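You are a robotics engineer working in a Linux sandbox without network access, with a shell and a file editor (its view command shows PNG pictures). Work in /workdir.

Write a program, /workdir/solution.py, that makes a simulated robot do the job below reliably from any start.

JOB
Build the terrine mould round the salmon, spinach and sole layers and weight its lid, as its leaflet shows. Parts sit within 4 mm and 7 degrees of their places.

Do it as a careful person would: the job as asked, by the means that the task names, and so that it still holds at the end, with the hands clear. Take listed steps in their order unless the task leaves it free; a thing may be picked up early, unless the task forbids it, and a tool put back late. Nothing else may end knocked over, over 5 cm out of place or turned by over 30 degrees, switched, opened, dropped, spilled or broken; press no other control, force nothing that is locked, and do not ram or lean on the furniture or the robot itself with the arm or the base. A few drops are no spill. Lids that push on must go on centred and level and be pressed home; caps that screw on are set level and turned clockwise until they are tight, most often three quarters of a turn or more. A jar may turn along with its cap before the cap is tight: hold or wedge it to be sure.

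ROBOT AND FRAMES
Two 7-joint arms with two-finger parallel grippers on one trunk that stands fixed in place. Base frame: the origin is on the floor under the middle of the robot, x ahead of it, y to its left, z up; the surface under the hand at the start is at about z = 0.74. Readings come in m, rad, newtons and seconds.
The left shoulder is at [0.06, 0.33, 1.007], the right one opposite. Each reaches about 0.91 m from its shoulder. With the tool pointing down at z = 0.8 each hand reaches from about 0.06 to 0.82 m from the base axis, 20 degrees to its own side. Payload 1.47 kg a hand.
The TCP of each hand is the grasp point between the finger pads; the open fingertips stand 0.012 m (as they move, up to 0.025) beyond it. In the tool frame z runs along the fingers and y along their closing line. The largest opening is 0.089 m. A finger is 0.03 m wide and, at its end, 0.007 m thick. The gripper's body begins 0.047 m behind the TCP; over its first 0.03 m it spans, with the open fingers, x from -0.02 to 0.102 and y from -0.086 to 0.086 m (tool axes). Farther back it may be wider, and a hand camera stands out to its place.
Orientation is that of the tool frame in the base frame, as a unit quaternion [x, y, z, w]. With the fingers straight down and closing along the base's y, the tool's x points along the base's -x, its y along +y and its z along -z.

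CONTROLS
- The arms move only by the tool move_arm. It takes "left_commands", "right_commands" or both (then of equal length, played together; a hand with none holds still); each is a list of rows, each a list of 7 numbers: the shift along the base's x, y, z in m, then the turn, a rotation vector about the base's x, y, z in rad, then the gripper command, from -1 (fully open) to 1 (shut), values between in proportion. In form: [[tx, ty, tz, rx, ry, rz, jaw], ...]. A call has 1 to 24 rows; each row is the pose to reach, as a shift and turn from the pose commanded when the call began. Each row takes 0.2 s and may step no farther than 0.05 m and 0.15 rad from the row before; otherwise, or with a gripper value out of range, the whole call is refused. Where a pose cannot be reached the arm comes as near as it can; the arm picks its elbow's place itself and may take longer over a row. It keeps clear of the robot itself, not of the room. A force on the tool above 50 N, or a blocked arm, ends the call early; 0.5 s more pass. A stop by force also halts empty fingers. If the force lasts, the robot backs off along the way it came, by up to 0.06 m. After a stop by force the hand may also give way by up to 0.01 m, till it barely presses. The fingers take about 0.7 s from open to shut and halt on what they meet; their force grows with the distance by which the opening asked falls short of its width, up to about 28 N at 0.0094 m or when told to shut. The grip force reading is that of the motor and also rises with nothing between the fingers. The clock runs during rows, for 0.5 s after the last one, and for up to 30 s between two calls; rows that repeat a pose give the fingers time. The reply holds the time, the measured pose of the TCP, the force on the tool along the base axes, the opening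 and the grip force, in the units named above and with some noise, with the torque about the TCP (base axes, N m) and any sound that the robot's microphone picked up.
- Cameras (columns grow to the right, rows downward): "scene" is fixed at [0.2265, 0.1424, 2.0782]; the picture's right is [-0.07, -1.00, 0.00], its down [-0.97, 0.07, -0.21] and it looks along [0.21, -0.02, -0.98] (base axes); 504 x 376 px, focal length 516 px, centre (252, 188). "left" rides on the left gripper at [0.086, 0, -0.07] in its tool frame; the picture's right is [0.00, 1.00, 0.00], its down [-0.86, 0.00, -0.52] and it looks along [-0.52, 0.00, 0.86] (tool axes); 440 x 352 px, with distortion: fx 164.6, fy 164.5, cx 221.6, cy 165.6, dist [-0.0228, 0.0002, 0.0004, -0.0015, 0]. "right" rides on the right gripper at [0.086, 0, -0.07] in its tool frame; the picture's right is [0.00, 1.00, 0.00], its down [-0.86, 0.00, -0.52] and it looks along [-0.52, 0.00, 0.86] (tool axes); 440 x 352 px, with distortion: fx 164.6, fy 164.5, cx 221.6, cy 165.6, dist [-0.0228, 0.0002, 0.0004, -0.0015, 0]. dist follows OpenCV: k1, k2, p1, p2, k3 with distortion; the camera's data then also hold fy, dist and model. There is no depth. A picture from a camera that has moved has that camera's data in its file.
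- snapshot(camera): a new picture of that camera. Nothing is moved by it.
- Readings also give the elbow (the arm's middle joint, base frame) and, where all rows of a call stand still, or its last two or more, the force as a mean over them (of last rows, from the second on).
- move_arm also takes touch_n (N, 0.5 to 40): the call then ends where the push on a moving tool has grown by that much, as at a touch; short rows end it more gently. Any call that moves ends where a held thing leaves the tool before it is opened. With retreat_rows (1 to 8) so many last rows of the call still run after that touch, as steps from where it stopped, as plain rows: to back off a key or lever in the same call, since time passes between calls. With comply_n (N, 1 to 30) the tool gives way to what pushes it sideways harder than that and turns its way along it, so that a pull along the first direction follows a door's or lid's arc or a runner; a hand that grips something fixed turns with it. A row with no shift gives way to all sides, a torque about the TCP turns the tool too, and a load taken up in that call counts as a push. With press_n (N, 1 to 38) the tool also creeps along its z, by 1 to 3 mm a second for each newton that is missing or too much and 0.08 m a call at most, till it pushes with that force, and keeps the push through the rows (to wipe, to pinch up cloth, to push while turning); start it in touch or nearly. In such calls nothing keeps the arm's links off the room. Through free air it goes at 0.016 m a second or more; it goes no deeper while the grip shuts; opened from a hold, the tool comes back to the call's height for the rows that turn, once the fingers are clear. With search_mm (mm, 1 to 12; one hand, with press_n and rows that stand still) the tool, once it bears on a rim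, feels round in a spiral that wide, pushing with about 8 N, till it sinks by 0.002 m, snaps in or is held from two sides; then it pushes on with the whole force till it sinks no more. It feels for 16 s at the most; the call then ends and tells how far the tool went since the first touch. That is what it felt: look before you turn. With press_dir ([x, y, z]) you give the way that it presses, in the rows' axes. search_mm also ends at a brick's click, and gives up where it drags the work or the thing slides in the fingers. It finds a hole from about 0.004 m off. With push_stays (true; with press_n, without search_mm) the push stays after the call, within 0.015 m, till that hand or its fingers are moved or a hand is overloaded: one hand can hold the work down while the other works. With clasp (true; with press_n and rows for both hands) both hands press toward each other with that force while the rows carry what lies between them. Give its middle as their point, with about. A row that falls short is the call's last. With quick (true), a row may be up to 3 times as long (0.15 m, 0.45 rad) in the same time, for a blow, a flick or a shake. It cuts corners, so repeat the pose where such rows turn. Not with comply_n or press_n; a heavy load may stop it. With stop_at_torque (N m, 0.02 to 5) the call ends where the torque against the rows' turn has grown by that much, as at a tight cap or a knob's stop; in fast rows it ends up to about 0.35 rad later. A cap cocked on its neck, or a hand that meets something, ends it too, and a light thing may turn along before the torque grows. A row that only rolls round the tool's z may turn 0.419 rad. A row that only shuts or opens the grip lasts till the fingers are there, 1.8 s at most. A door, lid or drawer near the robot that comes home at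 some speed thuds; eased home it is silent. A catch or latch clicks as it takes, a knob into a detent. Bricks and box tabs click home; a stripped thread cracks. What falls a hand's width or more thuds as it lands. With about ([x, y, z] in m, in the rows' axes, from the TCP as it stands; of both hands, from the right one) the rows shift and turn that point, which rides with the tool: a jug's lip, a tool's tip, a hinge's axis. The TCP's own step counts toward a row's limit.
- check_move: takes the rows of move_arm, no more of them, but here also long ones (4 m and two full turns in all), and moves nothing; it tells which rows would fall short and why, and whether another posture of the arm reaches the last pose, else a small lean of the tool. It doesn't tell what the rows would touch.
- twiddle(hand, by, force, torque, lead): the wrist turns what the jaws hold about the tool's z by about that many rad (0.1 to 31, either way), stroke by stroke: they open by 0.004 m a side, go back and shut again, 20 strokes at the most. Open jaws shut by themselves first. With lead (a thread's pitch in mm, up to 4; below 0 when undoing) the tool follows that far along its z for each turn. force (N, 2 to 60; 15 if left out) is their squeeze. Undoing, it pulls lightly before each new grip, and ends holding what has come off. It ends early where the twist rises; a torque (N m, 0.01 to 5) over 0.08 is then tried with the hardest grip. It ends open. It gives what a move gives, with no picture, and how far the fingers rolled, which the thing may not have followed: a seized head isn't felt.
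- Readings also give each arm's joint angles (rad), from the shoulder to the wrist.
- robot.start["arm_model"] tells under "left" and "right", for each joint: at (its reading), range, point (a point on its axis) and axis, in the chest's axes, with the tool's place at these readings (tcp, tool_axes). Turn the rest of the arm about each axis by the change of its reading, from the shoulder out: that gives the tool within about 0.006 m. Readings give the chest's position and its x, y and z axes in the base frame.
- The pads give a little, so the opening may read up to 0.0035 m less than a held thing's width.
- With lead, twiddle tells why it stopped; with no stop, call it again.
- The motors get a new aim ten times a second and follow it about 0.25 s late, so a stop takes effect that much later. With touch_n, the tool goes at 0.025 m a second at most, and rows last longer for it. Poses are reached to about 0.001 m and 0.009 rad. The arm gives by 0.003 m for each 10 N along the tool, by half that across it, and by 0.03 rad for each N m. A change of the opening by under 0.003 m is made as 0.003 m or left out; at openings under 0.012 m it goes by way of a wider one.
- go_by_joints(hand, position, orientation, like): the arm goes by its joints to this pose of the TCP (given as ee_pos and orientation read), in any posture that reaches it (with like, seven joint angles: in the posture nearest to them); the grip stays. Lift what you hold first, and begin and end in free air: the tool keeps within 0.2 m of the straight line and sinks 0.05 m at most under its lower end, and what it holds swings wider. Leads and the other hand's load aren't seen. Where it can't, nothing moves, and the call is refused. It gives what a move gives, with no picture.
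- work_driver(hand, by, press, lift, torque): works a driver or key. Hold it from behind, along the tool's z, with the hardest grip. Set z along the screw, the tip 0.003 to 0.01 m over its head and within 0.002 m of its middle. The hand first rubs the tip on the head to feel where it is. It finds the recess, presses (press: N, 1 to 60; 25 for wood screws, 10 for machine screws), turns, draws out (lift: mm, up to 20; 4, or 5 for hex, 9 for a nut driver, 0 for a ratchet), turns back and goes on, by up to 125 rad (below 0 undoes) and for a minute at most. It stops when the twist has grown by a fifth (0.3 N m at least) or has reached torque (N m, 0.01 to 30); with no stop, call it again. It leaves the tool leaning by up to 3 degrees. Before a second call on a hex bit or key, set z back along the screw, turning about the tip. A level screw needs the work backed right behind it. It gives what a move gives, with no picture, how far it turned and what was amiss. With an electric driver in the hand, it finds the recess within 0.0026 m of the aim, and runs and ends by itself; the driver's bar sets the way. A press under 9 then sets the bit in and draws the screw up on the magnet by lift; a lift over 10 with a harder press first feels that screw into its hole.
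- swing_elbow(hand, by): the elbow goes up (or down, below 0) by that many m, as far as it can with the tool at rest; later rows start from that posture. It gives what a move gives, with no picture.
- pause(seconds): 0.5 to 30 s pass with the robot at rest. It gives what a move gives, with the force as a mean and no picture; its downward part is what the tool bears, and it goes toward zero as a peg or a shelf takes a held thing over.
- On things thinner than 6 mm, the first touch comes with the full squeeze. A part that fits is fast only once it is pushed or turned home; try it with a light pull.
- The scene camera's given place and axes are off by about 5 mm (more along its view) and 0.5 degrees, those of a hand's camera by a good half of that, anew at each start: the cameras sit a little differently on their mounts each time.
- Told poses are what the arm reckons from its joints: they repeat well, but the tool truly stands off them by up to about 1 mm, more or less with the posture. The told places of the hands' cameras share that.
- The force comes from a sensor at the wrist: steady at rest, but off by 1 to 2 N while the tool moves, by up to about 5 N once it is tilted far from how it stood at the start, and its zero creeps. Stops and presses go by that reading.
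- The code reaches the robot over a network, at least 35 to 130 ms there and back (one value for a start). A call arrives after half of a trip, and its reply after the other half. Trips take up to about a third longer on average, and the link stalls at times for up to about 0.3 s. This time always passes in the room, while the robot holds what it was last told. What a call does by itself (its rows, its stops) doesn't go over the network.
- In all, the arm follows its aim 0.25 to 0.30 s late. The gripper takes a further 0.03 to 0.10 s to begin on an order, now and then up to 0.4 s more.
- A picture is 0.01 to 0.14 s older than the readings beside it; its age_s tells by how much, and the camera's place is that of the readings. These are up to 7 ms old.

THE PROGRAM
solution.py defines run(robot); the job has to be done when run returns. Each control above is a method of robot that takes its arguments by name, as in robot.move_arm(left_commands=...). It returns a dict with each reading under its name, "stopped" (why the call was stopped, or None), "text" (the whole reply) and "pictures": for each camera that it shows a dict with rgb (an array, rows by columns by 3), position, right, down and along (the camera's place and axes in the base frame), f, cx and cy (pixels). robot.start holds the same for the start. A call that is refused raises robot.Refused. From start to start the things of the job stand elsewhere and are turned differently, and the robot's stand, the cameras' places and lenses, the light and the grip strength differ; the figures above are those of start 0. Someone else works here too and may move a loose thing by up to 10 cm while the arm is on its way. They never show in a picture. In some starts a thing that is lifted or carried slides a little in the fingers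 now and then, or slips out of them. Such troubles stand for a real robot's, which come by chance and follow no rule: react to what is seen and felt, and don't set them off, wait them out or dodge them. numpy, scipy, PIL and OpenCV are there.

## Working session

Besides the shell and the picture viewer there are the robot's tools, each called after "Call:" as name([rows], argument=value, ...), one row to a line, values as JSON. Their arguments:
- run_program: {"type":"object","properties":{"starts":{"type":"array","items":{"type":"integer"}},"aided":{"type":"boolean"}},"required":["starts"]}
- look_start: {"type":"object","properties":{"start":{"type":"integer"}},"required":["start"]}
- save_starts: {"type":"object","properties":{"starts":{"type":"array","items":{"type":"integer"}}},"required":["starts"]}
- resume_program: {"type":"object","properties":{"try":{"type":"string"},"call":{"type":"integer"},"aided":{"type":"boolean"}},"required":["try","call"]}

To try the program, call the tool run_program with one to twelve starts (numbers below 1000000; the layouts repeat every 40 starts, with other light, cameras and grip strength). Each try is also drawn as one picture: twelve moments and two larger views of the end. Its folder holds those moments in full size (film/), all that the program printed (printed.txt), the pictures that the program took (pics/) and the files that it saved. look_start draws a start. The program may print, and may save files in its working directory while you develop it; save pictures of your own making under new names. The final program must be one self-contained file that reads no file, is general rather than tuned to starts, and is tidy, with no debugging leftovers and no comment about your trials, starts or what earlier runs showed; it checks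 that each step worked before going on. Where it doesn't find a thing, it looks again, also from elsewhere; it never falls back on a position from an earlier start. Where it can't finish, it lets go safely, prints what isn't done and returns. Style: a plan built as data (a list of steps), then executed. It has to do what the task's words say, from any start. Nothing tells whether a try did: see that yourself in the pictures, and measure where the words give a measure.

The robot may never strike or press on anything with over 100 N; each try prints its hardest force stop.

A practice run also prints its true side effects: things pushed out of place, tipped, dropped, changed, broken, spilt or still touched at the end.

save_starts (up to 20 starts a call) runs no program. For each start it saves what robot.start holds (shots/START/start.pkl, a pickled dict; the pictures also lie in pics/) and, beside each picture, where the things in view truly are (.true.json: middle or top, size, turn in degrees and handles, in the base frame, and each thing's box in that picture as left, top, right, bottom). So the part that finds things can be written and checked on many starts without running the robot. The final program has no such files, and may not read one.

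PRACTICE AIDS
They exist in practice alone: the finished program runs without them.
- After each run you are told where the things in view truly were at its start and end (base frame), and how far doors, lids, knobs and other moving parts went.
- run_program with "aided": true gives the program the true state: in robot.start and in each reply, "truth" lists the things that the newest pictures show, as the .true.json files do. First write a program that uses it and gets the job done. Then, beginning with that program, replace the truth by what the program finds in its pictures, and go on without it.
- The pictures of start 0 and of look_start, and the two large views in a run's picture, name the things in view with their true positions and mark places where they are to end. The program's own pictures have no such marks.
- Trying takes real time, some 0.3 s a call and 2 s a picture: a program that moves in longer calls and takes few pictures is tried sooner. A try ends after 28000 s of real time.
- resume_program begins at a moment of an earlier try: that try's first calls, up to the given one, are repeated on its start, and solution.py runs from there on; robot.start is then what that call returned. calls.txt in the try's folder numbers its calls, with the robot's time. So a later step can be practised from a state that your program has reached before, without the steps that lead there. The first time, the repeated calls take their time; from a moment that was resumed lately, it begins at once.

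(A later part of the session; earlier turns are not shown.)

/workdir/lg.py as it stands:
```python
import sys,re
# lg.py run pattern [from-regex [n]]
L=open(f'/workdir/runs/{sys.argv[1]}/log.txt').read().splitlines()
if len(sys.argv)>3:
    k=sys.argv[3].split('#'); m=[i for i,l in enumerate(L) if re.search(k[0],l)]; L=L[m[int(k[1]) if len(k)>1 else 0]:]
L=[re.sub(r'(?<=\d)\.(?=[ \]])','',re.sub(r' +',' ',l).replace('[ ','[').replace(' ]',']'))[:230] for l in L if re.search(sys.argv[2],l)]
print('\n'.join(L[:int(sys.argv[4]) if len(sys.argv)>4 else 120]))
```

Call:
run_program(starts=[1,3,4,6,7,8,10,11,13,14,15,16])

```text
start 1: the program ran to its end; ended at 662 s after 412 calls; force stops 0; side effects: none; picture: runs/016_start1/film.png
truly, at the start (base frame, m): mould base middle [0.623, -0.115, 0.749], turned -101.0 degrees; long wall middle [0.543, 0.127, 0.785], turned -92.0 degrees; end wall middle [0.497, 0.173, 0.785], turned -92.0 degrees; wall clamp middle [0.453, -0.021, 0.757], turned -99.0 degrees; long wall middle [0.591, 0.125, 0.785], turned -92.0 degrees; end wall middle [0.494, 0.083, 0.785], turned -92.0 degrees; wall clamp middle [0.373, -0.043, 0.757], turned -9.0 degrees; salmon layer middle [0.624, -0.373, 0.752], turned -89.0 degrees; spinach layer middle [0.702, -0.371, 0.752], turned -89.0 degrees; sole layer middle [0.546, -0.374, 0.752], turned -89.0 degrees; press lid middle [0.461, -0.151, 0.759], turned -21.0 degrees; press weight middle [0.704, 0.192, 0.755], turned 85.0 degrees; press weight middle [0.672, 0.063, 0.755], turned 33.0 degrees; fillet tray middle [0.624, -0.373, 0.744], turned -89.0 degrees; draining rack middle [0.519, 0.128, 0.75], turned -92.0 degrees
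truly, at the end (base frame, m): mould base middle [0.623, -0.115, 0.749], turned -101.0 degrees; long wall middle [0.594, -0.109, 0.785], turned 79.0 degrees; end wall middle [0.608, -0.187, 0.785], turned 169.0 degrees; wall clamp middle [0.637, -0.041, 0.817], turned -100.0 degrees; long wall middle [0.651, -0.12, 0.785], turned -101.0 degrees; end wall middle [0.637, -0.041, 0.785], turned 169.0 degrees; wall clamp middle [0.609, -0.188, 0.817], turned 79.0 degrees; press lid middle [0.622, -0.114, 0.827], turned -101.0 degrees; press weight middle [0.629, -0.077, 0.833], turned 172.0 degrees; press weight middle [0.615, -0.15, 0.833], turned -37.0 degrees; wire rack middle [0.456, 0.39, 0.755], turned -90.0 degrees; spirit burner middle [0.506, 0.537, 0.758], turned -90.0 degrees; drip plate middle [0.616, 0.395, 0.757], turned -90.0 degrees; fillet tray middle [0.624, -0.373, 0.744], turned -89.0 degrees; smoker stand middle [0.636, 0.635, 0.777], turned -90.0 degrees; draining rack middle [0.519, 0.128, 0.75], turned -92.0 degrees
The mould is built.

start 3: the program ran to its end; ended at 717 s after 431 calls; force stops 0; side effects: none; picture: runs/016_start3/film.png
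truly, at the start (base frame, m): mould base middle [0.538, 0.089, 0.749], turned -90.0 degrees; long wall middle [0.52, 0.315, 0.785], turned -90.0 degrees; end wall middle [0.472, 0.36, 0.785], turned -90.0 degrees; wall clamp middle [0.737, 0.327, 0.757], turned 13.0 degrees; long wall middle [0.568, 0.315, 0.785], turned -90.0 degrees; end wall middle [0.472, 0.27, 0.785], turned -90.0 degrees; wall clamp middle [0.469, 0.452, 0.757], turned -132.0 degrees; salmon layer middle [0.481, -0.156, 0.752], turned -94.0 degrees; spinach layer middle [0.559, -0.161, 0.752], turned -94.0 degrees; sole layer middle [0.403, -0.151, 0.752], turned -94.0 degrees; press lid middle [0.397, 0.14, 0.759], turned -25.0 degrees; press weight middle [0.65, 0.004, 0.755], turned 4.0 degrees; press weight middle [0.676, -0.105, 0.755], turned 41.0 degrees; fillet tray middle [0.481, -0.156, 0.744], turned -94.0 degrees; draining rack middle [0.496, 0.315, 0.75], turned -90.0 degrees; drip plate middle [0.566, 0.595, 0.757], turned -90.0 degrees
truly, at the end (base frame, m): mould base middle [0.538, 0.089, 0.749], turned -90.0 degrees; long wall middle [0.509, 0.088, 0.785], turned 90.0 degrees; end wall middle [0.539, 0.015, 0.785], turned -180.0 degrees; wall clamp middle [0.537, 0.164, 0.817], turned 91.0 degrees; long wall middle [0.567, 0.089, 0.785], turned -90.0 degrees; end wall middle [0.537, 0.164, 0.785], turned -180.0 degrees; wall clamp middle [0.539, 0.014, 0.817], turned -89.0 degrees; press lid middle [0.538, 0.089, 0.827], turned -90.0 degrees; press weight middle [0.538, 0.052, 0.833], turned -75.0 degrees; press weight middle [0.538, 0.127, 0.833], turned -41.0 degrees; wire rack middle [0.406, 0.59, 0.755], turned -90.0 degrees; draining rack middle [0.496, 0.315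, 0.75], turned -90.0 degrees; drip plate middle [0.566, 0.595, 0.757], turned -90.0 degrees; press ram middle [0.561, -0.628, 0.789], turned -90.0 degrees; strainer basket middle [0.681, -0.584, 0.781], turned -90.0 degrees; fillet tray middle [0.481, -0.156, 0.744], turned -94.0 degrees
Once more: the left arm was stopped: stopped in row 3 (left hand): the held thing left the tool; the commanded pose is now the measured one
The mould is built.

start 4: the program ran to its end; ended at 679 s after 402 calls; force stops 0; side effects: none; picture: runs/016_start4/film.png
truly, at the start (base frame, m): mould base middle [0.661, -0.092, 0.749], turned 92.0 degrees; long wall middle [0.634, 0.171, 0.785], turned -96.0 degrees; end wall middle [0.591, 0.22, 0.785], turned -96.0 degrees; wall clamp middle [0.445, -0.012, 0.757], turned -105.0 degrees; long wall middle [0.682, 0.166, 0.785], turned -96.0 degrees; end wall middle [0.582, 0.131, 0.785], turned -96.0 degrees; wall clamp middle [0.457, 0.137, 0.757], turned 138.0 degrees; salmon layer middle [0.609, -0.322, 0.752], turned -89.0 degrees; spinach layer middle [0.687, -0.321, 0.752], turned -89.0 degrees; sole layer middle [0.531, -0.323, 0.752], turned -89.0 degrees; press lid middle [0.793, 0.032, 0.759], turned 88.0 degrees; press weight middle [0.799, -0.318, 0.755], turned -85.0 degrees; press weight middle [0.54, -0.023, 0.755], turned -25.0 degrees; fillet tray middle [0.609, -0.322, 0.744], turned -89.0 degrees; draining rack middle [0.61, 0.173, 0.75], turned -96.0 degrees
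truly, at the end (base frame, m): mould base middle [0.661, -0.092, 0.749], turned 92.0 degrees; long wall middle [0.69, -0.091, 0.785], turned -88.0 degrees; end wall middle [0.659, -0.017, 0.785], turned 1.0 degrees; wall clamp middle [0.664, -0.166, 0.817], turned -88.0 degrees; long wall middle [0.632, -0.093, 0.785], turned -88.0 degrees; end wall middle [0.664, -0.166, 0.785], turned 2.0 degrees; wall clamp middle [0.659, -0.017, 0.817], turned -88.0 degrees; press lid middle [0.661, -0.091, 0.827], turned 92.0 degrees; press weight middle [0.663, -0.128, 0.833], turned 167.0 degrees; press weight middle [0.661, -0.055, 0.833], turned -105.0 degrees; wire rack middle [0.506, 0.44, 0.755], turned -90.0 degrees; wood chip cup middle [0.474, 0.587, 0.75], turned -90.0 degrees; fillet tray middle [0.609, -0.322, 0.744], turned -89.0 degrees; drip plate middle [0.666, 0.445, 0.757], turned -90.0 degrees
The mould is built.

start 6: the program ran to its end; ended at 767 s after 462 calls; force stops 0; side effects: none; picture: runs/016_start6/film.png
truly, at the start (base frame, m): mould base middle [0.577, -0.014, 0.749], turned -91.0 degrees; long wall middle [0.52, 0.215, 0.785], turned -90.0 degrees; end wall middle [0.472, 0.26, 0.785], turned -90.0 degrees; wall clamp middle [0.343, 0.205, 0.757], turned -140.0 degrees; long wall middle [0.568, 0.215, 0.785], turned -90.0 degrees; end wall middle [0.472, 0.17, 0.785], turned -90.0 degrees; wall clamp middle [0.423, 0.059, 0.757], turned -126.0 degrees; salmon layer middle [0.497, -0.273, 0.752], turned -87.0 degrees; spinach layer middle [0.575, -0.268, 0.752], turned -87.0 degrees; sole layer middle [0.419, -0.277, 0.752], turned -87.0 degrees; press lid middle [0.43, -0.083, 0.759], turned -10.0 degrees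; press weight middle [0.667, 0.242, 0.755], turned -98.0 degrees; press weight middle [0.669, -0.246, 0.755], turned -16.0 degrees; draining rack middle [0.496, 0.215, 0.75], turned -90.0 degrees; fillet tray middle [0.497, -0.273, 0.744], turned -87.0 degrees; wire rack middle [0.406, 0.49, 0.755], turned -90.0 degrees
truly, at the end (base frame, m): mould base middle [0.576, -0.014, 0.749], turned -91.0 degrees; long wall middle [0.548, -0.013, 0.785], turned 88.0 degrees; end wall middle [0.574, -0.089, 0.785], turned 179.0 degrees; wall clamp middle [0.578, 0.06, 0.817], turned -91.0 degrees; long wall middle [0.605, -0.015, 0.785], turned -91.0 degrees; end wall middle [0.579, 0.06, 0.785], turned 179.0 degrees; wall clamp middle [0.575, -0.088, 0.817], turned -91.0 degrees; press lid middle [0.576, -0.014, 0.827], turned 89.0 degrees; press weight middle [0.577, 0.023, 0.833], turned -8.0 degrees; press weight middle [0.575, -0.051, 0.833], turned -85.0 degrees; wire rack middle [0.406, 0.49, 0.755], turned -90.0 degrees; spirit burner middle [0.456, 0.637, 0.758], turned -90.0 degrees; drip plate middle [0.566, 0.495, 0.757], turned -90.0 degrees; fillet tray middle [0.497, -0.273, 0.744], turned -87.0 degrees; draining rack middle [0.496, 0.215, 0.75], turned -90.0 degrees; press ram middle [0.561, -0.728, 0.789], turned -90.0 degrees
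Once more: the left arm was stopped: stopped in row 5 (left hand): the held thing left the tool; the commanded pose is now the measured one
Once more: the left arm was stopped: stopped in row 5 (left hand): the held thing left the tool; the commanded pose is now the measured one
The mould is built.

start 7: the program ran to its end; ended at 635 s after 338 calls; force stops 0; side effects: none; picture: runs/016_start7/film.png
truly, at the start (base frame, m): mould base middle [0.641, -0.118, 0.749], turned -102.0 degrees; long wall middle [0.62, 0.115, 0.785], turned -90.0 degrees; end wall middle [0.572, 0.16, 0.785], turned -90.0 degrees; wall clamp middle [0.453, 0.219, 0.757], turned -53.0 degrees; long wall middle [0.668, 0.115, 0.785], turned -90.0 degrees; end wall middle [0.572, 0.07, 0.785], turned -90.0 degrees; wall clamp middle [0.465, 0.002, 0.757], turned -173.0 degrees; salmon layer middle [0.599, -0.36, 0.752], turned -90.0 degrees; spinach layer middle [0.677, -0.359, 0.752], turned -90.0 degrees; sole layer middle [0.521, -0.36, 0.752], turned -90.0 degrees; press lid middle [0.481, -0.148, 0.759], turned -179.0 degrees; press weight middle [0.76, -0.174, 0.755], turned -2.0 degrees; press weight middle [0.777, -0.073, 0.755], turned -160.0 degrees; draining rack middle [0.596, 0.115, 0.75], turned -90.0 degrees; fillet tray middle [0.599, -0.36, 0.744], turned -90.0 degrees; wire rack middle [0.506, 0.39, 0.755], turned -90.0 degrees
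truly, at the end (base frame, m): mould base middle [0.641, -0.118, 0.749], turned -102.0 degrees; long wall middle [0.67, -0.124, 0.785], turned -102.0 degrees; end wall middle [0.657, -0.044, 0.785], turned -12.0 degrees; wall clamp middle [0.453, 0.219, 0.757], turned -53.0 degrees; long wall middle [0.613, -0.112, 0.785], turned -102.0 degrees; end wall middle [0.469, 0.066, 0.747], turned -127.0 degrees; wall clamp middle [0.416, -0.037, 0.746], turned -158.0 degrees; salmon layer middle [0.642, -0.118, 0.766], turned -101.0 degrees; spinach layer middle [0.643, -0.117, 0.783], turned -100.0 degrees; sole layer middle [0.642, -0.118, 0.8], turned -101.0 degrees; press lid middle [0.481, -0.148, 0.759], turned -179.0 degrees; press weight middle [0.76, -0.174, 0.755], turned -2.0 degrees; press weight middle [0.777, -0.073, 0.755], turned -160.0 degrees; wood chip cup middle [0.474, 0.537, 0.75], turned -90.0 degrees; wire rack middle [0.506, 0.39, 0.755], turned -90.0 degrees; fillet tray middle [0.599, -0.36, 0.744], turned -90.0 degrees
Once more: the right arm was stopped: stopped in row 5 (right hand): the held thing left the tool; the commanded pose is now the measured one
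Once more: the end wall is not where it was
Once more: the end wall is not where it was
Once more: the end wall is not where it was
Stopped, as no grip takes the end wall to its place. Not done: end wall, clamp, lid, weight

start 8: the program ran to its end; ended at 511 s after 303 calls; force stops 0; side effects: none; picture: runs/016_start8/film.png
truly, at the start (base frame, m): mould base middle [0.618, -0.016, 0.749], turned 88.0 degrees; long wall middle [0.648, 0.251, 0.785], turned -87.0 degrees; end wall middle [0.598, 0.294, 0.785], turned -87.0 degrees; wall clamp middle [0.459, 0.143, 0.757], turned -132.0 degrees; long wall middle [0.696, 0.254, 0.785], turned -87.0 degrees; end wall middle [0.602, 0.204, 0.785], turned -87.0 degrees; wall clamp middle [0.741, 0.081, 0.757], turned 157.0 degrees; salmon layer middle [0.558, -0.275, 0.752], turned -86.0 degrees; spinach layer middle [0.636, -0.27, 0.752], turned -86.0 degrees; sole layer middle [0.48, -0.28, 0.752], turned -86.0 degrees; press lid middle [0.474, -0.088, 0.759], turned -110.0 degrees; press weight middle [0.76, -0.015, 0.755], turned 80.0 degrees; press weight middle [0.473, 0.035, 0.755], turned -53.0 degrees; draining rack middle [0.624, 0.25, 0.75], turned -87.0 degrees; fillet tray middle [0.558, -0.275, 0.744], turned -86.0 degrees; wire rack middle [0.506, 0.49, 0.755], turned -90.0 degrees
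truly, at the end (base frame, m): mould base middle [0.618, -0.016, 0.749], turned 88.0 degrees; long wall middle [0.589, -0.016, 0.785], turned 88.0 degrees; end wall middle [0.615, -0.092, 0.785], turned -3.0 degrees; wall clamp middle [0.622, 0.057, 0.817], turned -92.0 degrees; long wall middle [0.647, -0.018, 0.785], turned -92.0 degrees; end wall middle [0.621, 0.058, 0.785], turned 178.0 degrees; wall clamp middle [0.741, 0.081, 0.757], turned 157.0 degrees; spinach layer middle [0.619, -0.017, 0.783], turned -92.0 degrees; sole layer middle [0.618, -0.017, 0.8], turned -91.0 degrees; press lid middle [0.474, -0.088, 0.759], turned -110.0 degrees; press weight middle [0.76, -0.015, 0.755], turned 80.0 degrees; press weight middle [0.473, 0.035, 0.755], turned -53.0 degrees; wire rack middle [0.506, 0.49, 0.755], turned -90.0 degrees; wood chip cup middle [0.474, 0.637, 0.75], turned -90.0 degrees; spirit burner middle [0.556, 0.637, 0.758], turned -90.0 degrees; fillet tray middle [0.558, -0.275, 0.744], turned -86.0 degrees
Stopped, as no grip takes the clamp to its place. Not done: clamp, lid, weight

start 10: the program ran to its end; ended at 675 s after 393 calls; force stops 0; side effects: none; picture: runs/016_start10/film.png
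truly, at the start (base frame, m): mould base middle [0.525, 0.016, 0.749], turned -75.0 degrees; long wall middle [0.528, 0.281, 0.785], turned -102.0 degrees; end wall middle [0.491, 0.335, 0.785], turned -102.0 degrees; wall clamp middle [0.382, 0.137, 0.757], turned -88.0 degrees; long wall middle [0.575, 0.271, 0.785], turned -102.0 degrees; end wall middle [0.472, 0.247, 0.785], turned -102.0 degrees; wall clamp middle [0.348, 0.248, 0.757], turned -156.0 degrees; salmon layer middle [0.452, -0.221, 0.752], turned -90.0 degrees; spinach layer middle [0.53, -0.22, 0.752], turned -90.0 degrees; sole layer middle [0.374, -0.221, 0.752], turned -90.0 degrees; press lid middle [0.381, 0.018, 0.759], turned 90.0 degrees; press weight middle [0.657, 0.253, 0.755], turned -171.0 degrees; press weight middle [0.671, -0.069, 0.755], turned 77.0 degrees; fillet tray middle [0.452, -0.221, 0.744], turned -90.0 degrees; draining rack middle [0.505, 0.286, 0.75], turned -102.0 degrees; strainer basket middle [0.681, -0.634, 0.781], turned -90.0 degrees
truly, at the end (base frame, m): mould base middle [0.525, 0.016, 0.749], turned -75.0 degrees; long wall middle [0.496, 0.009, 0.785], turned 105.0 degrees; end wall middle [0.544, -0.056, 0.785], turned -165.0 degrees; wall clamp middle [0.543, -0.056, 0.817], turned 104.0 degrees; long wall middle [0.553, 0.023, 0.785], turned -75.0 degrees; end wall middle [0.506, 0.088, 0.785], turned -165.0 degrees; wall clamp middle [0.506, 0.088, 0.817], turned -75.0 degrees; press lid middle [0.525, 0.016, 0.827], turned 105.0 degrees; press weight middle [0.534, -0.019, 0.833], turned -81.0 degrees; press weight middle [0.515, 0.053, 0.833], turned -171.0 degrees; wire rack middle [0.406, 0.54, 0.755], turned -90.0 degrees; drip plate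 middle [0.566, 0.545, 0.757], turned -90.0 degrees; wood chip cup middle [0.374, 0.687, 0.75], turned -90.0 degrees; draining rack middle [0.505, 0.286, 0.75], turned -102.0 degrees; fillet tray middle [0.452, -0.221, 0.744], turned -90.0 degrees; press ram middle [0.561, -0.678, 0.789], turned -90.0 degrees
The mould is built.

start 11: the program ran to its end; ended at 680 s after 402 calls; force stops 0; side effects: none; picture: runs/016_start11/film.png
truly, at the start (base frame, m): mould base middle [0.572, -0.118, 0.749], turned -81.0 degrees; long wall middle [0.57, 0.115, 0.785], turned -90.0 degrees; end wall middle [0.522, 0.16, 0.785], turned -90.0 degrees; wall clamp middle [0.402, 0.2, 0.757], turned -44.0 degrees; long wall middle [0.618, 0.115, 0.785], turned -90.0 degrees; end wall middle [0.522, 0.07, 0.785], turned -90.0 degrees; wall clamp middle [0.414, 0.054, 0.757], turned 114.0 degrees; salmon layer middle [0.57, -0.371, 0.752], turned -89.0 degrees; spinach layer middle [0.648, -0.369, 0.752], turned -89.0 degrees; sole layer middle [0.492, -0.373, 0.752], turned -89.0 degrees; press lid middle [0.418, -0.087, 0.759], turned 105.0 degrees; press weight middle [0.697, -0.095, 0.755], turned -141.0 degrees; press weight middle [0.706, 0.049, 0.755], turned 69.0 degrees; draining rack middle [0.546, 0.115, 0.75], turned -90.0 degrees; fillet tray middle [0.57, -0.371, 0.744], turned -89.0 degrees
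truly, at the end (base frame, m): mould base middle [0.572, -0.118, 0.749], turned -81.0 degrees; long wall middle [0.6, -0.114, 0.785], turned -81.0 degrees; end wall middle [0.583, -0.192, 0.785], turned -171.0 degrees; wall clamp middle [0.56, -0.045, 0.817], turned 99.0 degrees; long wall middle [0.543, -0.123, 0.785], turned 99.0 degrees; end wall middle [0.56, -0.045, 0.785], turned -171.0 degrees; wall clamp middle [0.583, -0.192, 0.817], turned -81.0 degrees; press lid middle [0.573, -0.118, 0.827], turned 99.0 degrees; press weight middle [0.579, -0.155, 0.833], turned 145.0 degrees; press weight middle [0.566, -0.081, 0.833], turned -27.0 degrees; wood chip cup middle [0.424, 0.537, 0.75], turned -90.0 degrees; wire rack middle [0.456, 0.39, 0.755], turned -90.0 degrees; spirit burner middle [0.506, 0.537, 0.758], turned -90.0 degrees; sardine middle [0.433, 0.673, 0.752], turned -90.0 degrees; fillet tray middle [0.57, -0.371, 0.744], turned -89.0 degrees; sardine tray middle [0.461, 0.673, 0.744], turned -90.0 degrees
The mould is built.

start 13: the program ran to its end; ended at 673 s after 402 calls; force stops 0; side effects: none; picture: runs/016_start13/film.png
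truly, at the start (base frame, m): mould base middle [0.618, -0.041, 0.749], turned -91.0 degrees; long wall middle [0.572, 0.238, 0.785], turned -77.0 degrees; end wall middle [0.515, 0.271, 0.785], turned -77.0 degrees; wall clamp middle [0.767, 0.246, 0.757], turned 47.0 degrees; long wall middle [0.618, 0.249, 0.785], turned -77.0 degrees; end wall middle [0.535, 0.183, 0.785], turned -77.0 degrees; wall clamp middle [0.465, 0.071, 0.757], turned 68.0 degrees; salmon layer middle [0.559, -0.27, 0.752], turned -95.0 degrees; spinach layer middle [0.637, -0.277, 0.752], turned -95.0 degrees; sole layer middle [0.481, -0.263, 0.752], turned -95.0 degrees; press lid middle [0.496, -0.067, 0.759], turned 104.0 degrees; press weight middle [0.762, 0.053, 0.755], turned -38.0 degrees; press weight middle [0.763, -0.188, 0.755], turned -82.0 degrees; fillet tray middle [0.559, -0.27, 0.744], turned -95.0 degrees; draining rack middle [0.548, 0.232, 0.75], turned -77.0 degrees
truly, at the end (base frame, m): mould base middle [0.618, -0.041, 0.749], turned -91.0 degrees; long wall middle [0.589, -0.04, 0.785], turned 89.0 degrees; end wall middle [0.619, 0.033, 0.785], turned 179.0 degrees; wall clamp middle [0.619, 0.034, 0.817], turned 89.0 degrees; long wall middle [0.647, -0.041, 0.785], turned -91.0 degrees; end wall middle [0.617, -0.116, 0.785], turned 179.0 degrees; wall clamp middle [0.618, -0.115, 0.817], turned 90.0 degrees; press lid middle [0.618, -0.041, 0.827], turned 89.0 degrees; press weight middle [0.618, -0.078, 0.833], turned -130.0 degrees; press weight middle [0.619, -0.003, 0.833], turned -127.0 degrees; wire rack middle [0.506, 0.49, 0.755], turned -90.0 degrees; wood chip cup middle [0.474, 0.637, 0.75], turned -90.0 degrees; spirit burner middle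 [0.556, 0.637, 0.758], turned -90.0 degrees; fillet tray middle [0.559, -0.27, 0.744], turned -95.0 degrees; draining rack middle [0.548, 0.232, 0.75], turned -77.0 degrees; drip plate middle [0.666, 0.495, 0.757], turned -90.0 degrees
The mould is built.

start 14: the program ran to its end; ended at 871 s after 514 calls; force stops 0; side effects: none; picture: runs/016_start14/film.png
truly, at the start (base frame, m): mould base middle [0.634, 0.008, 0.749], turned 169.0 degrees; long wall middle [0.62, 0.215, 0.785], turned -90.0 degrees; end wall middle [0.572, 0.26, 0.785], turned -90.0 degrees; wall clamp middle [0.76, 0.183, 0.757], turned -100.0 degrees; long wall middle [0.668, 0.215, 0.785], turned -90.0 degrees; end wall middle [0.572, 0.17, 0.785], turned -90.0 degrees; wall clamp middle [0.439, 0.193, 0.757], turned 115.0 degrees; salmon layer middle [0.632, -0.277, 0.752], turned -91.0 degrees; spinach layer middle [0.71, -0.278, 0.752], turned -91.0 degrees; sole layer middle [0.554, -0.276, 0.752], turned -91.0 degrees; press lid middle [0.457, 0.015, 0.759], turned 83.0 degrees; press weight middle [0.539, -0.133, 0.755], turned 124.0 degrees; press weight middle [0.728, -0.123, 0.755], turned -36.0 degrees; draining rack middle [0.596, 0.215, 0.75], turned -90.0 degrees; fillet tray middle [0.632, -0.277, 0.744], turned -91.0 degrees; wire rack middle [0.506, 0.49, 0.755], turned -90.0 degrees
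truly, at the end (base frame, m): mould base middle [0.634, 0.008, 0.749], turned 169.0 degrees; long wall middle [0.629, -0.021, 0.785], turned 170.0 degrees; end wall middle [0.561, 0.021, 0.785], turned -101.0 degrees; wall clamp middle [0.561, 0.021, 0.817], turned -11.0 degrees; long wall middle [0.64, 0.036, 0.785], turned 169.0 degrees; end wall middle [0.707, -0.006, 0.785], turned -100.0 degrees; wall clamp middle [0.707, -0.006, 0.817], turned -10.0 degrees; press lid middle [0.634, 0.008, 0.827], turned 169.0 degrees; press weight middle [0.597, 0.014, 0.833], turned -89.0 degrees; press weight middle [0.671, 0.001, 0.833], turned -106.0 degrees; wire rack middle [0.506, 0.49, 0.755], turned -90.0 degrees; wood chip cup middle [0.474, 0.637, 0.75], turned -90.0 degrees; spirit burner middle [0.556, 0.637, 0.758], turned -90.0 degrees; drip plate middle [0.666, 0.495, 0.757], turned -90.0 degrees; fillet tray middle [0.632, -0.277, 0.744], turned -91.0 degrees; draining rack middle [0.596, 0.215, 0.75], turned -90.0 degrees
Once more: the clamp does not go in
Once more: the weight is not where it was
The mould is built.

start 15: the program ran to its end; ended at 654 s after 397 calls; force stops 0; side effects: none; picture: runs/016_start15/film.png
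truly, at the start (base frame, m): mould base middle [0.619, -0.017, 0.749], turned -116.0 degrees; long wall middle [0.62, 0.215, 0.785], turned -90.0 degrees; end wall middle [0.572, 0.26, 0.785], turned -90.0 degrees; wall clamp middle [0.464, 0.32, 0.757], turned 130.0 degrees; long wall middle [0.668, 0.215, 0.785], turned -90.0 degrees; end wall middle [0.572, 0.17, 0.785], turned -90.0 degrees; wall clamp middle [0.742, 0.194, 0.757], turned -118.0 degrees; salmon layer middle [0.616, -0.267, 0.752], turned -94.0 degrees; spinach layer middle [0.694, -0.273, 0.752], turned -94.0 degrees; sole layer middle [0.539, -0.262, 0.752], turned -94.0 degrees; press lid middle [0.471, -0.018, 0.759], turned -93.0 degrees; press weight middle [0.762, 0.053, 0.755], turned -64.0 degrees; press weight middle [0.755, 0.283, 0.755], turned -152.0 degrees; draining rack middle [0.596, 0.215, 0.75], turned -90.0 degrees; fillet tray middle [0.616, -0.267, 0.744], turned -94.0 degrees; wire rack middle [0.506, 0.49, 0.755], turned -90.0 degrees
truly, at the end (base frame, m): mould base middle [0.619, -0.017, 0.749], turned -116.0 degrees; long wall middle [0.593, -0.004, 0.785], turned 63.0 degrees; end wall middle [0.586, -0.083, 0.785], turned 154.0 degrees; wall clamp middle [0.653, 0.05, 0.817], turned -117.0 degrees; long wall middle [0.645, -0.029, 0.785], turned -116.0 degrees; end wall middle [0.653, 0.05, 0.785], turned 154.0 degrees; wall clamp middle [0.586, -0.084, 0.817], turned -116.0 degrees; press lid middle [0.619, -0.017, 0.827], turned 64.0 degrees; press weight middle [0.635, 0.017, 0.833], turned -172.0 degrees; press weight middle [0.602, -0.051, 0.833], turned 77.0 degrees; wire rack middle [0.506, 0.49, 0.755], turned -90.0 degrees; wood chip cup middle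 [0.474, 0.637, 0.75], turned -90.0 degrees; spirit burner middle [0.556, 0.637, 0.758], turned -90.0 degrees; drip plate middle [0.666, 0.495, 0.757], turned -90.0 degrees; fillet tray middle [0.616, -0.267, 0.744], turned -94.0 degrees; draining rack middle [0.596, 0.215, 0.75], turned -90.0 degrees
The mould is built.

start 16: the program ran to its end; ended at 749 s after 430 calls; force stops 0; side effects: none; picture: runs/016_start16/film.png
truly, at the start (base frame, m): mould base middle [0.644, -0.089, 0.749], turned -91.0 degrees; long wall middle [0.631, 0.156, 0.785], turned -84.0 degrees; end wall middle [0.579, 0.196, 0.785], turned -84.0 degrees; wall clamp middle [0.557, 0.302, 0.757], turned 132.0 degrees; long wall middle [0.679, 0.161, 0.785], turned -84.0 degrees; end wall middle [0.588, 0.107, 0.785], turned -84.0 degrees; wall clamp middle [0.454, 0.234, 0.757], turned 39.0 degrees; salmon layer middle [0.568, -0.322, 0.752], turned -91.0 degrees; spinach layer middle [0.646, -0.323, 0.752], turned -91.0 degrees; sole layer middle [0.49, -0.321, 0.752], turned -91.0 degrees; press lid middle [0.474, -0.052, 0.759], turned -122.0 degrees; press weight middle [0.744, -0.294, 0.755], turned -8.0 degrees; press weight middle [0.764, -0.087, 0.755], turned 77.0 degrees; draining rack middle [0.608, 0.154, 0.75], turned -84.0 degrees; fillet tray middle [0.568, -0.322, 0.744], turned -91.0 degrees; wire rack middle [0.506, 0.44, 0.755], turned -90.0 degrees
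truly, at the end (base frame, m): mould base middle [0.644, -0.089, 0.749], turned -91.0 degrees; long wall middle [0.615, -0.088, 0.785], turned -92.0 degrees; end wall middle [0.647, -0.015, 0.785], turned 179.0 degrees; wall clamp middle [0.647, -0.015, 0.817], turned -91.0 degrees; long wall middle [0.673, -0.09, 0.785], turned -91.0 degrees; end wall middle [0.642, -0.164, 0.785], turned 179.0 degrees; wall clamp middle [0.643, -0.164, 0.817], turned 89.0 degrees; sole layer middle [0.644, -0.089, 0.8], turned -90.0 degrees; press lid middle [0.645, -0.088, 0.827], turned -91.0 degrees; press weight middle [0.644, -0.124, 0.833], turned 58.0 degrees; press weight middle [0.646, -0.05, 0.833], turned 165.0 degrees; wire rack middle [0.506, 0.44, 0.755], turned -90.0 degrees; spirit burner middle [0.556, 0.587, 0.758], turned -90.0 degrees; fillet tray middle [0.568, -0.322, 0.744], turned -91.0 degrees; drip plate middle [0.666, 0.445, 0.757], turned -90.0 degrees
The mould is built.
```

```bash
cd /workdir && for s in 1 3 4 6 7 8 10 11 13 14 15 16; do echo "== $s: $(grep INSPECT runs/016_start$s/log.txt | grep -E 'layer|long wall' | sed -E 's/INSPECT //; s/ layer//; s/long wall/W/; s/ +/ /g; s/ [0-9.]+\/[0-9.]+$//; s/\[ /[/' | tr '\n' ';') entries touched: $(grep -c '^entry.*True' runs/016_start$s/log.txt)"; done; python3 lg.py 016_start7 '.' 'CHOOSE end wall#1' 32; python3 lg.py 016_start8 '^(locate|CHOOSE cl|INSPECT cl|cand.*clamp)'
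```

```text
== 1: salmon 0.91 [0.3 -0.6 0.3 4.1] 0.0;spinach 0.78 [-0.6 0.3 -0.2 6.6] 0.0;sole 0.71 [0.6 0. -0.7 1. ] 0.0;W 0.77 [1.3 0.1 0.3 13.2] top -0.8 0.0;W 0.73 [-0.4 0.8 -0.4 7.3] top 0.4 -2.0;W 0.69 [0.8 0.8 -0.4 18.4] top -0.5 0.0; entries touched: 3
== 3: salmon 0.76 [-0.8 -0. 0.3 1.4] 0.0;spinach 0.8 [0.2 -0.2 0.4 5.6] 0.0;sole 0.61 [0.5 1.2 -1.1 9.9] 0.0;W 0.75 [0.1 -0.4 -0.2 2.5] top -0.5 0.0;W 0.67 [0.9 0. -0.8 7.1] top 0.1 0.0;W 0.7 [-0.6 0.7 -0.5 11. ] top -0.0 -1.0; entries touched: 0
== 4: salmon 0.86 [0.8 0.1 0.1 2.9] 0.0;spinach 0.82 [0.8 0. 0.3 6.6] 0.0;sole 0.71 [0.8 0.2 -0.4 3.4] 0.0;W 0.79 [-0.2 0. -0.9 2.5] top -0.0 -2.0;W 0.75 [0.3 0.2 -0.7 1.6] top 0.3 0.0;W 0.72 [-0.2 0.5 -0.8 8.6] top -0.0 0.0; entries touched: 0
== 6: salmon 0.86 [0. -0.1 0.1 7.8] 0.0;spinach 0.66 [1.3 -0.1 -0.4 4.4] 0.0;sole 0.65 [1.1 -0.5 -0.6 2. ] 0.0;W 0.7 [0.1 -0.4 -0.3 5.4] top -0.3 0.0;W 0.75 [-0.1 -0.2 -0. 3.6] top -0.3 0.0;W 0.66 [0.6 0.9 -0.2 14.8] top -0.2 0.0; entries touched: 0
== 7: salmon 0.86 [0.2 0.3 0. 4.3] 0.0;spinach 0.83 [0.7 -0.6 -0.5 4.8] 0.0;sole 0.71 [0.4 0.1 -0.2 4.7] 0.0;W 0.73 [0.5 0.6 0.1 4.2] top 0.4 0.0;W 0.7 [1.3 -0.4 1.2 9. ] top -0.9 -1.0;W 0.6 [0.6 -0.1 -0.1 7.2] top 0.4 0.0; entries touched: 0
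== 8: salmon 0.82 [0.8 0.2 0.3 2.1] 0.0;spinach 0.86 [0.8 -0.9 0.2 4. ] 0.0;sole 0.63 [-0.1 -1.3 -0.3 6.4] 0.0;sole 0.74 [0.5 -0.3 -0.5 4.6] 0.0;W 0.68 [0.2 0.3 -0.5 8.3] top -0.1 0.0;W 0.75 [0. -0.8 -0.6 5. ] top -0.5 -2.0;W 0.71 [0.3 0.5 -0.8 8.1] top 0.2 0.0; entries touched: 0
== 10: salmon 0.87 [0. 0.4 0.4 5. ] 0.0;spinach 0.83 [0.4 0.4 0.2 8. ] 0.0;sole 0.72 [-0.6 -0.5 -0.9 3.2] 0.0;W 0.72 [0.3 1.4 0.2 16.7] top 0.2 0.0;W 0.67 [-0.2 0.1 -0.2 0.6] top 0.1 0.0;W 0.67 [0.1 1.3 0. 15.4] top 0.2 0.0; entries touched: 0
== 11: salmon 0.83 [0.4 -0.5 0.4 2.8] 0.0;spinach 0.79 [0.4 0.1 0. 5.9] 0.0;sole 0.62 [0.2 -0.4 -0.7 8.4] 0.0;W 0.71 [-0.3 0.4 -0.3 3.1] top 0.5 0.0;W 0.66 [0.1 -0.1 -0.2 8.8] top -0.4 0.0;W 0.69 [0. 1.4 -0.2 11.8] top 0.6 -1.0; entries touched: 0
== 13: salmon 0.86 [0.3 0. -0. 3.7] 0.0;spinach 0.74 [0.2 0.2 -0. 3.1] 0.0;sole 0.66 [-0.3 -0.7 -0.5 2. ] 0.0;W 0.75 [0.9 -0. 0.3 5.2] top -0.4 0.0;W 0.74 [0.6 -0.3 -0.2 8.8] top 0.2 0.0;W 0.69 [0.7 0.4 0.1 10.8] top -0.4 0.0; entries touched: 0
== 14: salmon 0.81 [-0.1 -0.1 0. 8.3] 0.0;spinach 0.67 [0.7 0.1 -0.5 4.6] 0.0;sole 0.75 [0.2 -0.4 -0.5 6.1] 0.0;W 0.69 [0.3 0.4 -0.4 5.3] top 0.1 0.0;W 0.71 [0.1 1.5 -0.2 18.9] top 0.1 0.0;W 0.57 [0.2 0.8 -0.4 5.4] top 0.4 0.0; entries touched: 10
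== 15: salmon 0.88 [1. -0.3 0.1 11.1] 0.0;spinach 0.71 [0.2 0.2 -0. 3.5] 0.0;sole 0.64 [0.6 -0.3 -0.5 9.4] 0.0;W 0.7 [0.5 0.9 0. 21.2] top -0.4 0.0;W 0.69 [-0.5 0.4 0.1 5.1] top 0.1 0.0;W 0.71 [0.6 0.9 0.1 20.1] top -0.3 0.0; entries touched: 0
== 16: salmon 0.84 [0.1 -0.3 0.3 4.9] 0.0;spinach 0.75 [1. 0.3 0.7 2.8] -1.0;sole 0.65 [0.4 -0. -0.4 11.3] 0.0;W 0.73 [-0.4 0.2 0.2 6.4] top -0.0 -1.0;W 0.61 [0.6 -0.3 -0.1 3.8] top -0.5 0.0;W 0.66 [-0.4 1.1 -0.4 15.3] top 0.1 0.0; entries touched: 0
CHOOSE end wall [657.7 -43.5 747.8] [74.5 0 8] right cost 22.2 tilt 0 depth 11
 joints l [360 460 1000] err [0.6 1 -0.5] q [-0.2 -0.5 -0.1 2.4 -0.1 1.2 -2.5] t 400.6 
 move r 2 [360.1 -459.5 1000.4] err [0.4 -0.4 -0.3] [-1 -2 -2] F [0.3 0.4 0.5] w 23.8/0.0 t 402.0 
 joints r [602.6 -32.5 945] err [0.3 0.9 -0.4] q [0.5 0.5 -0 1.4 0 1.2 0.7] t 406.4 
 move r 3 [602.6 -32.5 895.3] err [0.4 -0 -0.1] [0 2 -2] F [0 0.2 0.1] w 23.8/0.0 t 407.6 
 off [0.3 -0.3 0.4] [0 2 0]
 look 60 fit# 67
sight end wall [653.8 -48.3 747.8] [-3.9 -4.7 0] [10.1 -14.7 -55.9] 0.38
TROUBLE the end wall is not where it was
 move r 2 [602.9 -32.8 895.6] err [0.2 -0 0.3] [0 1 -2] F [0 0.1 0.2] w 23.8/0.0 t 408.9 
 move r 5 [602.9 -32.8 920.6] err [0.1 -0.3 0.5] [0 1 -2] F [0.2 0.1 0.2] w 23.8/0.0 t 410.5 
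 move r 3 [602.9 -32.8 955.6] err [-0.1 -0.2 0.2] [2 -3 -2] F [-0.3 0.4 0] w 23.8/0.1 t 411.8 
 move r 2 [602.9 -32.8 955.6] err [0 -0.2 0.4] [2 -1 -2] F [-0.4 0.2 -0.2] w 88.9/0.0 t 413.4 
 joints r [671.6 -78.7 945] err [0.4 0.5 0.3] q [0.2 0.7 0.3 1.1 -0.2 1.4 -2.4] t 417.7 
 off [-0.6 0.3 -0.3] [1 1 1]
 look 61 fit# 69
 move r 17 [671.8 -155.9 945] err [-0 -0.5 -0.1] [1 3 -6] F [0.1 0.1 0.3] w 88.9/0.0 t 421.9 
 off [0.3 -0.1 -0.1] [1 2 -5]
 look 62 fit# 69
 move r 16 [596.7 -138.6 945] err [0.1 0 0.2] [-3 3 4] F [0.1 0.5 0.3] w 88.9/0.1 t 425.8 
 off [0.1 -0.4 0.5] [-4 4 4]
 look 63 fit# 69
mould [641.2 -117.6 739.6] [-0.2 -0.2 -0.1] [-2.2 0.2 0.5] 0.67
 move r 2 [596.7 -138.9 945.4] err [0.1 0.1 -0.1] [-2 3 2] F [0.3 0.6 0.1] w 88.9/0.1 t 428.1 
 joints r [647.5 -21.5 945] err [0.5 0.1 0.4] q [0.3 0.8 0.3 1 -0.2 1.4 -2.4] t 432.8 
 off [-0.4 0.2 -0.6] [-1 1 0]
 look 64 fit# 70
 move r 17 [675.8 -85.4 945] err [-0.3 0.4 -0.1] [1 -2 -2] F [0.1 0.4 0.6] w 88.9/0.0 t 437.0 
 off [-0.4 0.6 -0] [2 -1 -1]
 look 65 fit# 70
 move r 17 [615.5 -68.9 945] err [-0 0.2 0] [1 -3 0] F [0 0.2 0.3] w 88.9/0.1 t 441.2 
 off [0.7 -0.6 -0.1] [1 -2 1]
locate base [620 -14 740] 87 0.22
locate tray [558 -276 740] 94 0.38
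locate salmon layer [558.6 -276.3 744.4] 94 0.28
locate spinach layer [636.5 -270.7 744.1] 94 0.36
locate sole layer [480.5 -280.6 744.6] 94 0.46
locate rack [622 250 740] -87 0.28
locate clamp [741.4 80.5 740.1] 67 0.36
locate clamp [459.7 142.4 738.2] 138 0.3
locate weight [759.8 -15.6 739.9] 15 0.48
locate weight [473.4 33.7 739.7] 15 0.46
locate lid [474 -88.2 739.6] 70 0.19
CHOOSE clamp [459.7 142.4 738.2] [74.5 0 60] left cost 0.1 tilt 1 depth 21
INSPECT clamp 0.8 [-0.4 0.1 -0.1 3.6] -1.0 1.34/0.57
```

```bash
cd /workdir && python3 lg.py 016_start14 '^(CHOOSE|INSPECT|entry|seat|TROUB|guide|slip|load|sight|locate|mould)' 'CHOOSE clamp' 120 | cut -c1-120; grep -h "^load" runs/016_start*/log.txt | awk '{v=$(NF-1); if (v>1.2||v<-1.2) print}' | sort | uniq -c | head -30
```

```text
CHOOSE clamp [438.8 194.1 740.9] [-74.5 0 60] right cost 1.2 tilt -15 depth 21
sight clamp [438.6 193.3 740.2] [-0.2 -0.8 -0.7] [-48.9 -6.6 6] 0.95
sight clamp [438.8 193.2 740] [0.2 -0.1 -0.2] [-4.3 -2.1 0.2] 0.85
slip [-0.2 -0.6 -0.1] [3.3 1.7 0.9] w 12.0/23.0
load clamp 0.0 0.39/0.27
mould [633.4 7.9 740.4] [0.1 0.1 0.2] [2.7 1 -5.7] 0.78
guide [0 0.5 -0.5 5.4] 0.79
guide [0.2 1.2 -0.2 17.5] 0.73
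load clamp 0.0 0.38/0.18
mould [633.2 7.7 740.3] [0.1 0.2 -0.1] [-0.5 0 0.8] 0.75
guide [-0 0.3 -0.5 5.4] 0.78
guide [0.2 1.4 -0.2 17.4] 0.72
entry 22 (0, 0) True height 31.0
load clamp 0.0 0.38/0.19
mould [633.2 7.6 740.4] [0 0.1 0.2] [-0.8 -0.7 0.4] 0.74
guide [-0.1 0.2 -0.6 5.3] 0.76
guide [0.2 1.4 -0.3 17.5] 0.74
entry 22 (0, 0) True height 30.7
load clamp 0.0 0.40/0.17
mould [633.2 7.6 740.3] [-0 -0 -0.1] [0.1 0.2 0.2] 0.76
guide [-0.1 0.1 -0.6 5.3] 0.79
guide [0.2 1.4 -0.3 17.5] 0.73
entry 22 (0.7, 0) True height 30.9
load clamp 0.0 0.39/0.21
mould [633.3 7.8 740.3] [-0.1 -0.1 0] [0.4 0.3 -1.3] 0.74
guide [-0.1 0 -0.6 5.6] 0.79
guide [0.3 1.4 -0.3 17.6] 0.72
entry 22 (-0.7, 0) True height 30.9
load clamp 0.0 0.37/0.19
mould [633.4 7.8 740.4] [-0.1 -0 0.1] [0.1 -0.6 0.7] 0.73
guide [-0.2 -0.1 -0.6 5.8] 0.76
guide [0.4 1.5 -0.3 17.6] 0.74
entry 22 (0, 0.7) True height 30.8
load clamp 0.5 0.39/0.17
mould [633 7.8 740.8] [0.4 0.1 0.3] [-1 -0.3 0] 0.73
guide [-0.2 -0.1 -0.6 5.7] 0.8
guide [0.3 1.5 -0.3 17.6] 0.72
entry 22 (0, -0.7) True height 30.7
load clamp 0.0 0.41/0.23
mould [633.3 7.9 740.7] [-0.3 -0.2 -0.1] [-0.5 0.2 0.7] 0.75
guide [-0.2 -0.1 -0.7 5.5] 0.77
guide [0.3 1.5 -0.3 17.6] 0.75
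entry 22 (1.5, 0) True height 30.5
load clamp 0.0 0.41/0.24
mould [633.1 7.8 740.6] [0.2 0.1 -0.1] [-1 -0.7 0.3] 0.75
guide [-0.2 0 -0.6 5.1] 0.81
guide [0.3 1.7 -0.3 17.5] 0.72
entry 22 (-1.5, 0) True height 30.8
load clamp 0.0 0.37/0.17
mould [633.2 7.6 740.7] [-0.1 0.2 0.2] [2 0.1 -0.4] 0.74
guide [-0.2 -0 -0.6 4.9] 0.79
guide [0.3 1.5 -0.4 17.8] 0.75
entry 22 (0, 1.4) True height 30.7
load clamp 0.0 0.40/0.18
mould [633.3 7.8 740.8] [-0.1 -0.1 0] [0.4 0.6 -0.1] 0.72
guide [-0.2 -0.1 -0.6 4.6] 0.76
guide [0.4 1.7 -0.4 17.7] 0.72
entry 22 (0, -1.4) True height 30.5
TROUBLE the clamp does not go in
mould [633.6 8.8 740.2] [-0.1 -1 -0.6] [-0.5 0.1 0.1] 0.55
locate clamp [435.9 194 739.7] 25 0.28
CHOOSE clamp [435.9 194 739.7] [-74.5 0 60] right cost 1.2 tilt 14 depth 21
sight clamp [436.1 194 739.8] [0.1 0 0.2] [-4.7 7.8 2.9] 0.98
sight clamp [436 193.9 738.9] [-0.1 -0.1 -0.9] [-7.5 6.2 1.7] 0.88
slip [-0 -0.4 -0.8] [0.3 1.5 -4.1] w 12.0/22.6
load clamp -0.5 0.57/0.19
mould [633.7 7.7 740.8] [-0.3 1 0.6] [-0.9 -0.8 7] 0.7
guide [-0.2 0.2 -0.6 4.4] 0.73
guide [0.6 1.6 -0.4 17.5] 0.68
load clamp -0.5 0.60/0.22
mould [633.4 7.6 740.1] [0.2 0.1 -0.7] [0.6 0.4 2.3] 0.69
guide [-0 0.2 -0.6 4.4] 0.75
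guide [0.5 1.4 -0.4 17.1] 0.67
entry 22 (0, 0) None height 18.5
seat True height -0.9
mould [633.5 7.7 740.4] [-0.1 -0.1 0.4] [-0.4 -0.3 -3.7] 0.66
INSPECT clamp 0.83 [-0.2 0.1 0.4 4.2] -2.0 1.27/0.42
CHOOSE clamp [759.5 184.2 740.4] [74.5 0 60] left cost 1.3 tilt 15 depth 21
sight clamp [759.1 185 739.8] [-0.4 0.8 -0.7] [-4 7.1 0.5] 1.0
sight clamp [759 185 738.9] [-0.1 -0 -0.8] [-10 -16.9 0.2] 0.9
slip [0.2 0 0.1] [-0.4 3 2.3] w 12.0/22.9
load clamp -0.5 0.44/0.21
mould [633.6 8.2 740.3] [-0.1 -0.5 -0.1] [0.2 0.5 -7.4] 0.59
guide [0.1 0.8 -0.5 3.9] 0.78
guide [0.3 1.3 -0.5 16.7] 0.63
load clamp -1.5 0.42/0.23
mould [633.6 8 740.5] [0 0.2 0.1] [0.4 -0.3 -1] 0.62
guide [-0 0.9 -0.5 4] 0.79
guide [0.1 1.1 -0.5 16.5] 0.69
entry 22 (0, 0) None height 18.4
seat True height -0.9
mould [633.5 8.9 740.6] [0.3 -0.9 0.1] [0.6 0.6 -2.2] 0.54
INSPECT clamp 0.73 [0.2 0.1 -0.5 8.6] 0.0 1.15/0.51
CHOOSE lid [457.1 15.7 740.1] [0 0 69] left cost 0.0 tilt -0 depth 24
sight lid [458.2 16.9 740] [1.1 1.2 -0.1] [0 -0.1 12.3] 0.61
sight lid [458 16.2 739.9] [-0.2 -0.7 -0.2] [1.5 -1.1 -8.4] 0.75
slip [-0.3 0.1 0.1] [-4.5 -3.1 -5] w 8.0/22.7
load lid -0.5 0.64/0.25
mould [633.4 9.3 740] [0.2 -0.4 -0.6] [-0.3 -0.7 1.1] 0.53
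guide [0 0.7 -0.5 4.2] 0.65
guide [0.1 1.1 -0.5 16.5] 0.0
load lid -0.5 0.69/0.27
mould [634 9.8 740.1] [-0.5 -0.5 0.1] [-0.6 -0.2 0.2] 0.54
guide [-0.1 0.7 -0.6 4.2] 0.65
guide [0.1 1.1 -0.5 16.5] 0.0
entry 25 (0, 0) False height 19.0
load lid -0.5 0.68/0.43
mould [633.7 10.1 740] [0.3 -0.2 -0.1] [0.8 0 0.2] 0.58
guide [-0.1 0.6 -0.6 4.2] 0.75
guide [0.1 1.1 -0.5 16.5] 0.0
entry 13 (0, 0) None height 9.3
seat True height -0.8
mould [633.6 9.6 740.4] [0.1 0.5 0.4] [-1.7 -0.5 1.9] 0.6
INSPECT lid 0.73 [-0.5 0.4 0.3 2.3] -1.0 1.31/0.67
CHOOSE weight [537.8 -133.8 740] [37.5 0 79] left cost 0.0 tilt 0 depth 23
sight weight [538.9 -132.4 739.9] [1.2 1.4 -0.1] [0 -0.1 -0] 0.72
sight weight [539.1 -132.3 740] [0.2 0.1 0.1] [0.1 -0.2 0] 0.43
TROUBLE the weight is not where it was
mould [633.4 9.3 739.4] [0 0.3 -1] [2.9 -0.1 1.1] 0.58
locate weight [539 -133 739.9] 0 0.48
      1 load clamp -1.5 0.38/0.25
      1 load clamp -1.5 0.42/0.23
      1 load clamp -2.0 0.46/0.40
      1 load clamp 2.5 0.47/0.26
      1 load clamp 3.5 0.48/0.30
      1 load clamp 7.5 0.50/0.29
      1 load clamp 8.5 0.44/0.38
      1 load end wall -1.5 0.38/0.23
      1 load end wall -1.5 0.38/0.25
      1 load end wall -1.5 0.41/0.21
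      1 load end wall -1.5 0.42/0.30
      1 load end wall -1.5 0.46/0.19
      1 load end wall -1.5 0.49/0.28
      1 load end wall -2.0 0.37/0.23
      1 load end wall -2.0 0.39/0.24
      1 load end wall -2.0 0.41/0.30
      1 load end wall -2.0 0.47/0.25
      1 load end wall -2.0 0.48/0.22
      1 load end wall -2.0 0.51/0.21
      1 load end wall -2.0 0.51/0.25
      1 load end wall -2.0 0.52/0.19
      1 load end wall -2.5 0.39/0.20
      1 load end wall 1.5 0.30/0.20
      1 load long wall -2.0 0.68/0.35
      1 load long wall -2.0 0.68/0.37
      1 load long wall 1.5 0.59/0.47
      1 load long wall 1.5 0.61/0.48
      1 load long wall 1.5 0.66/0.50
      1 load long wall 2.0 0.59/0.52
      1 load salmon layer 3.5 0.70/0.48
```

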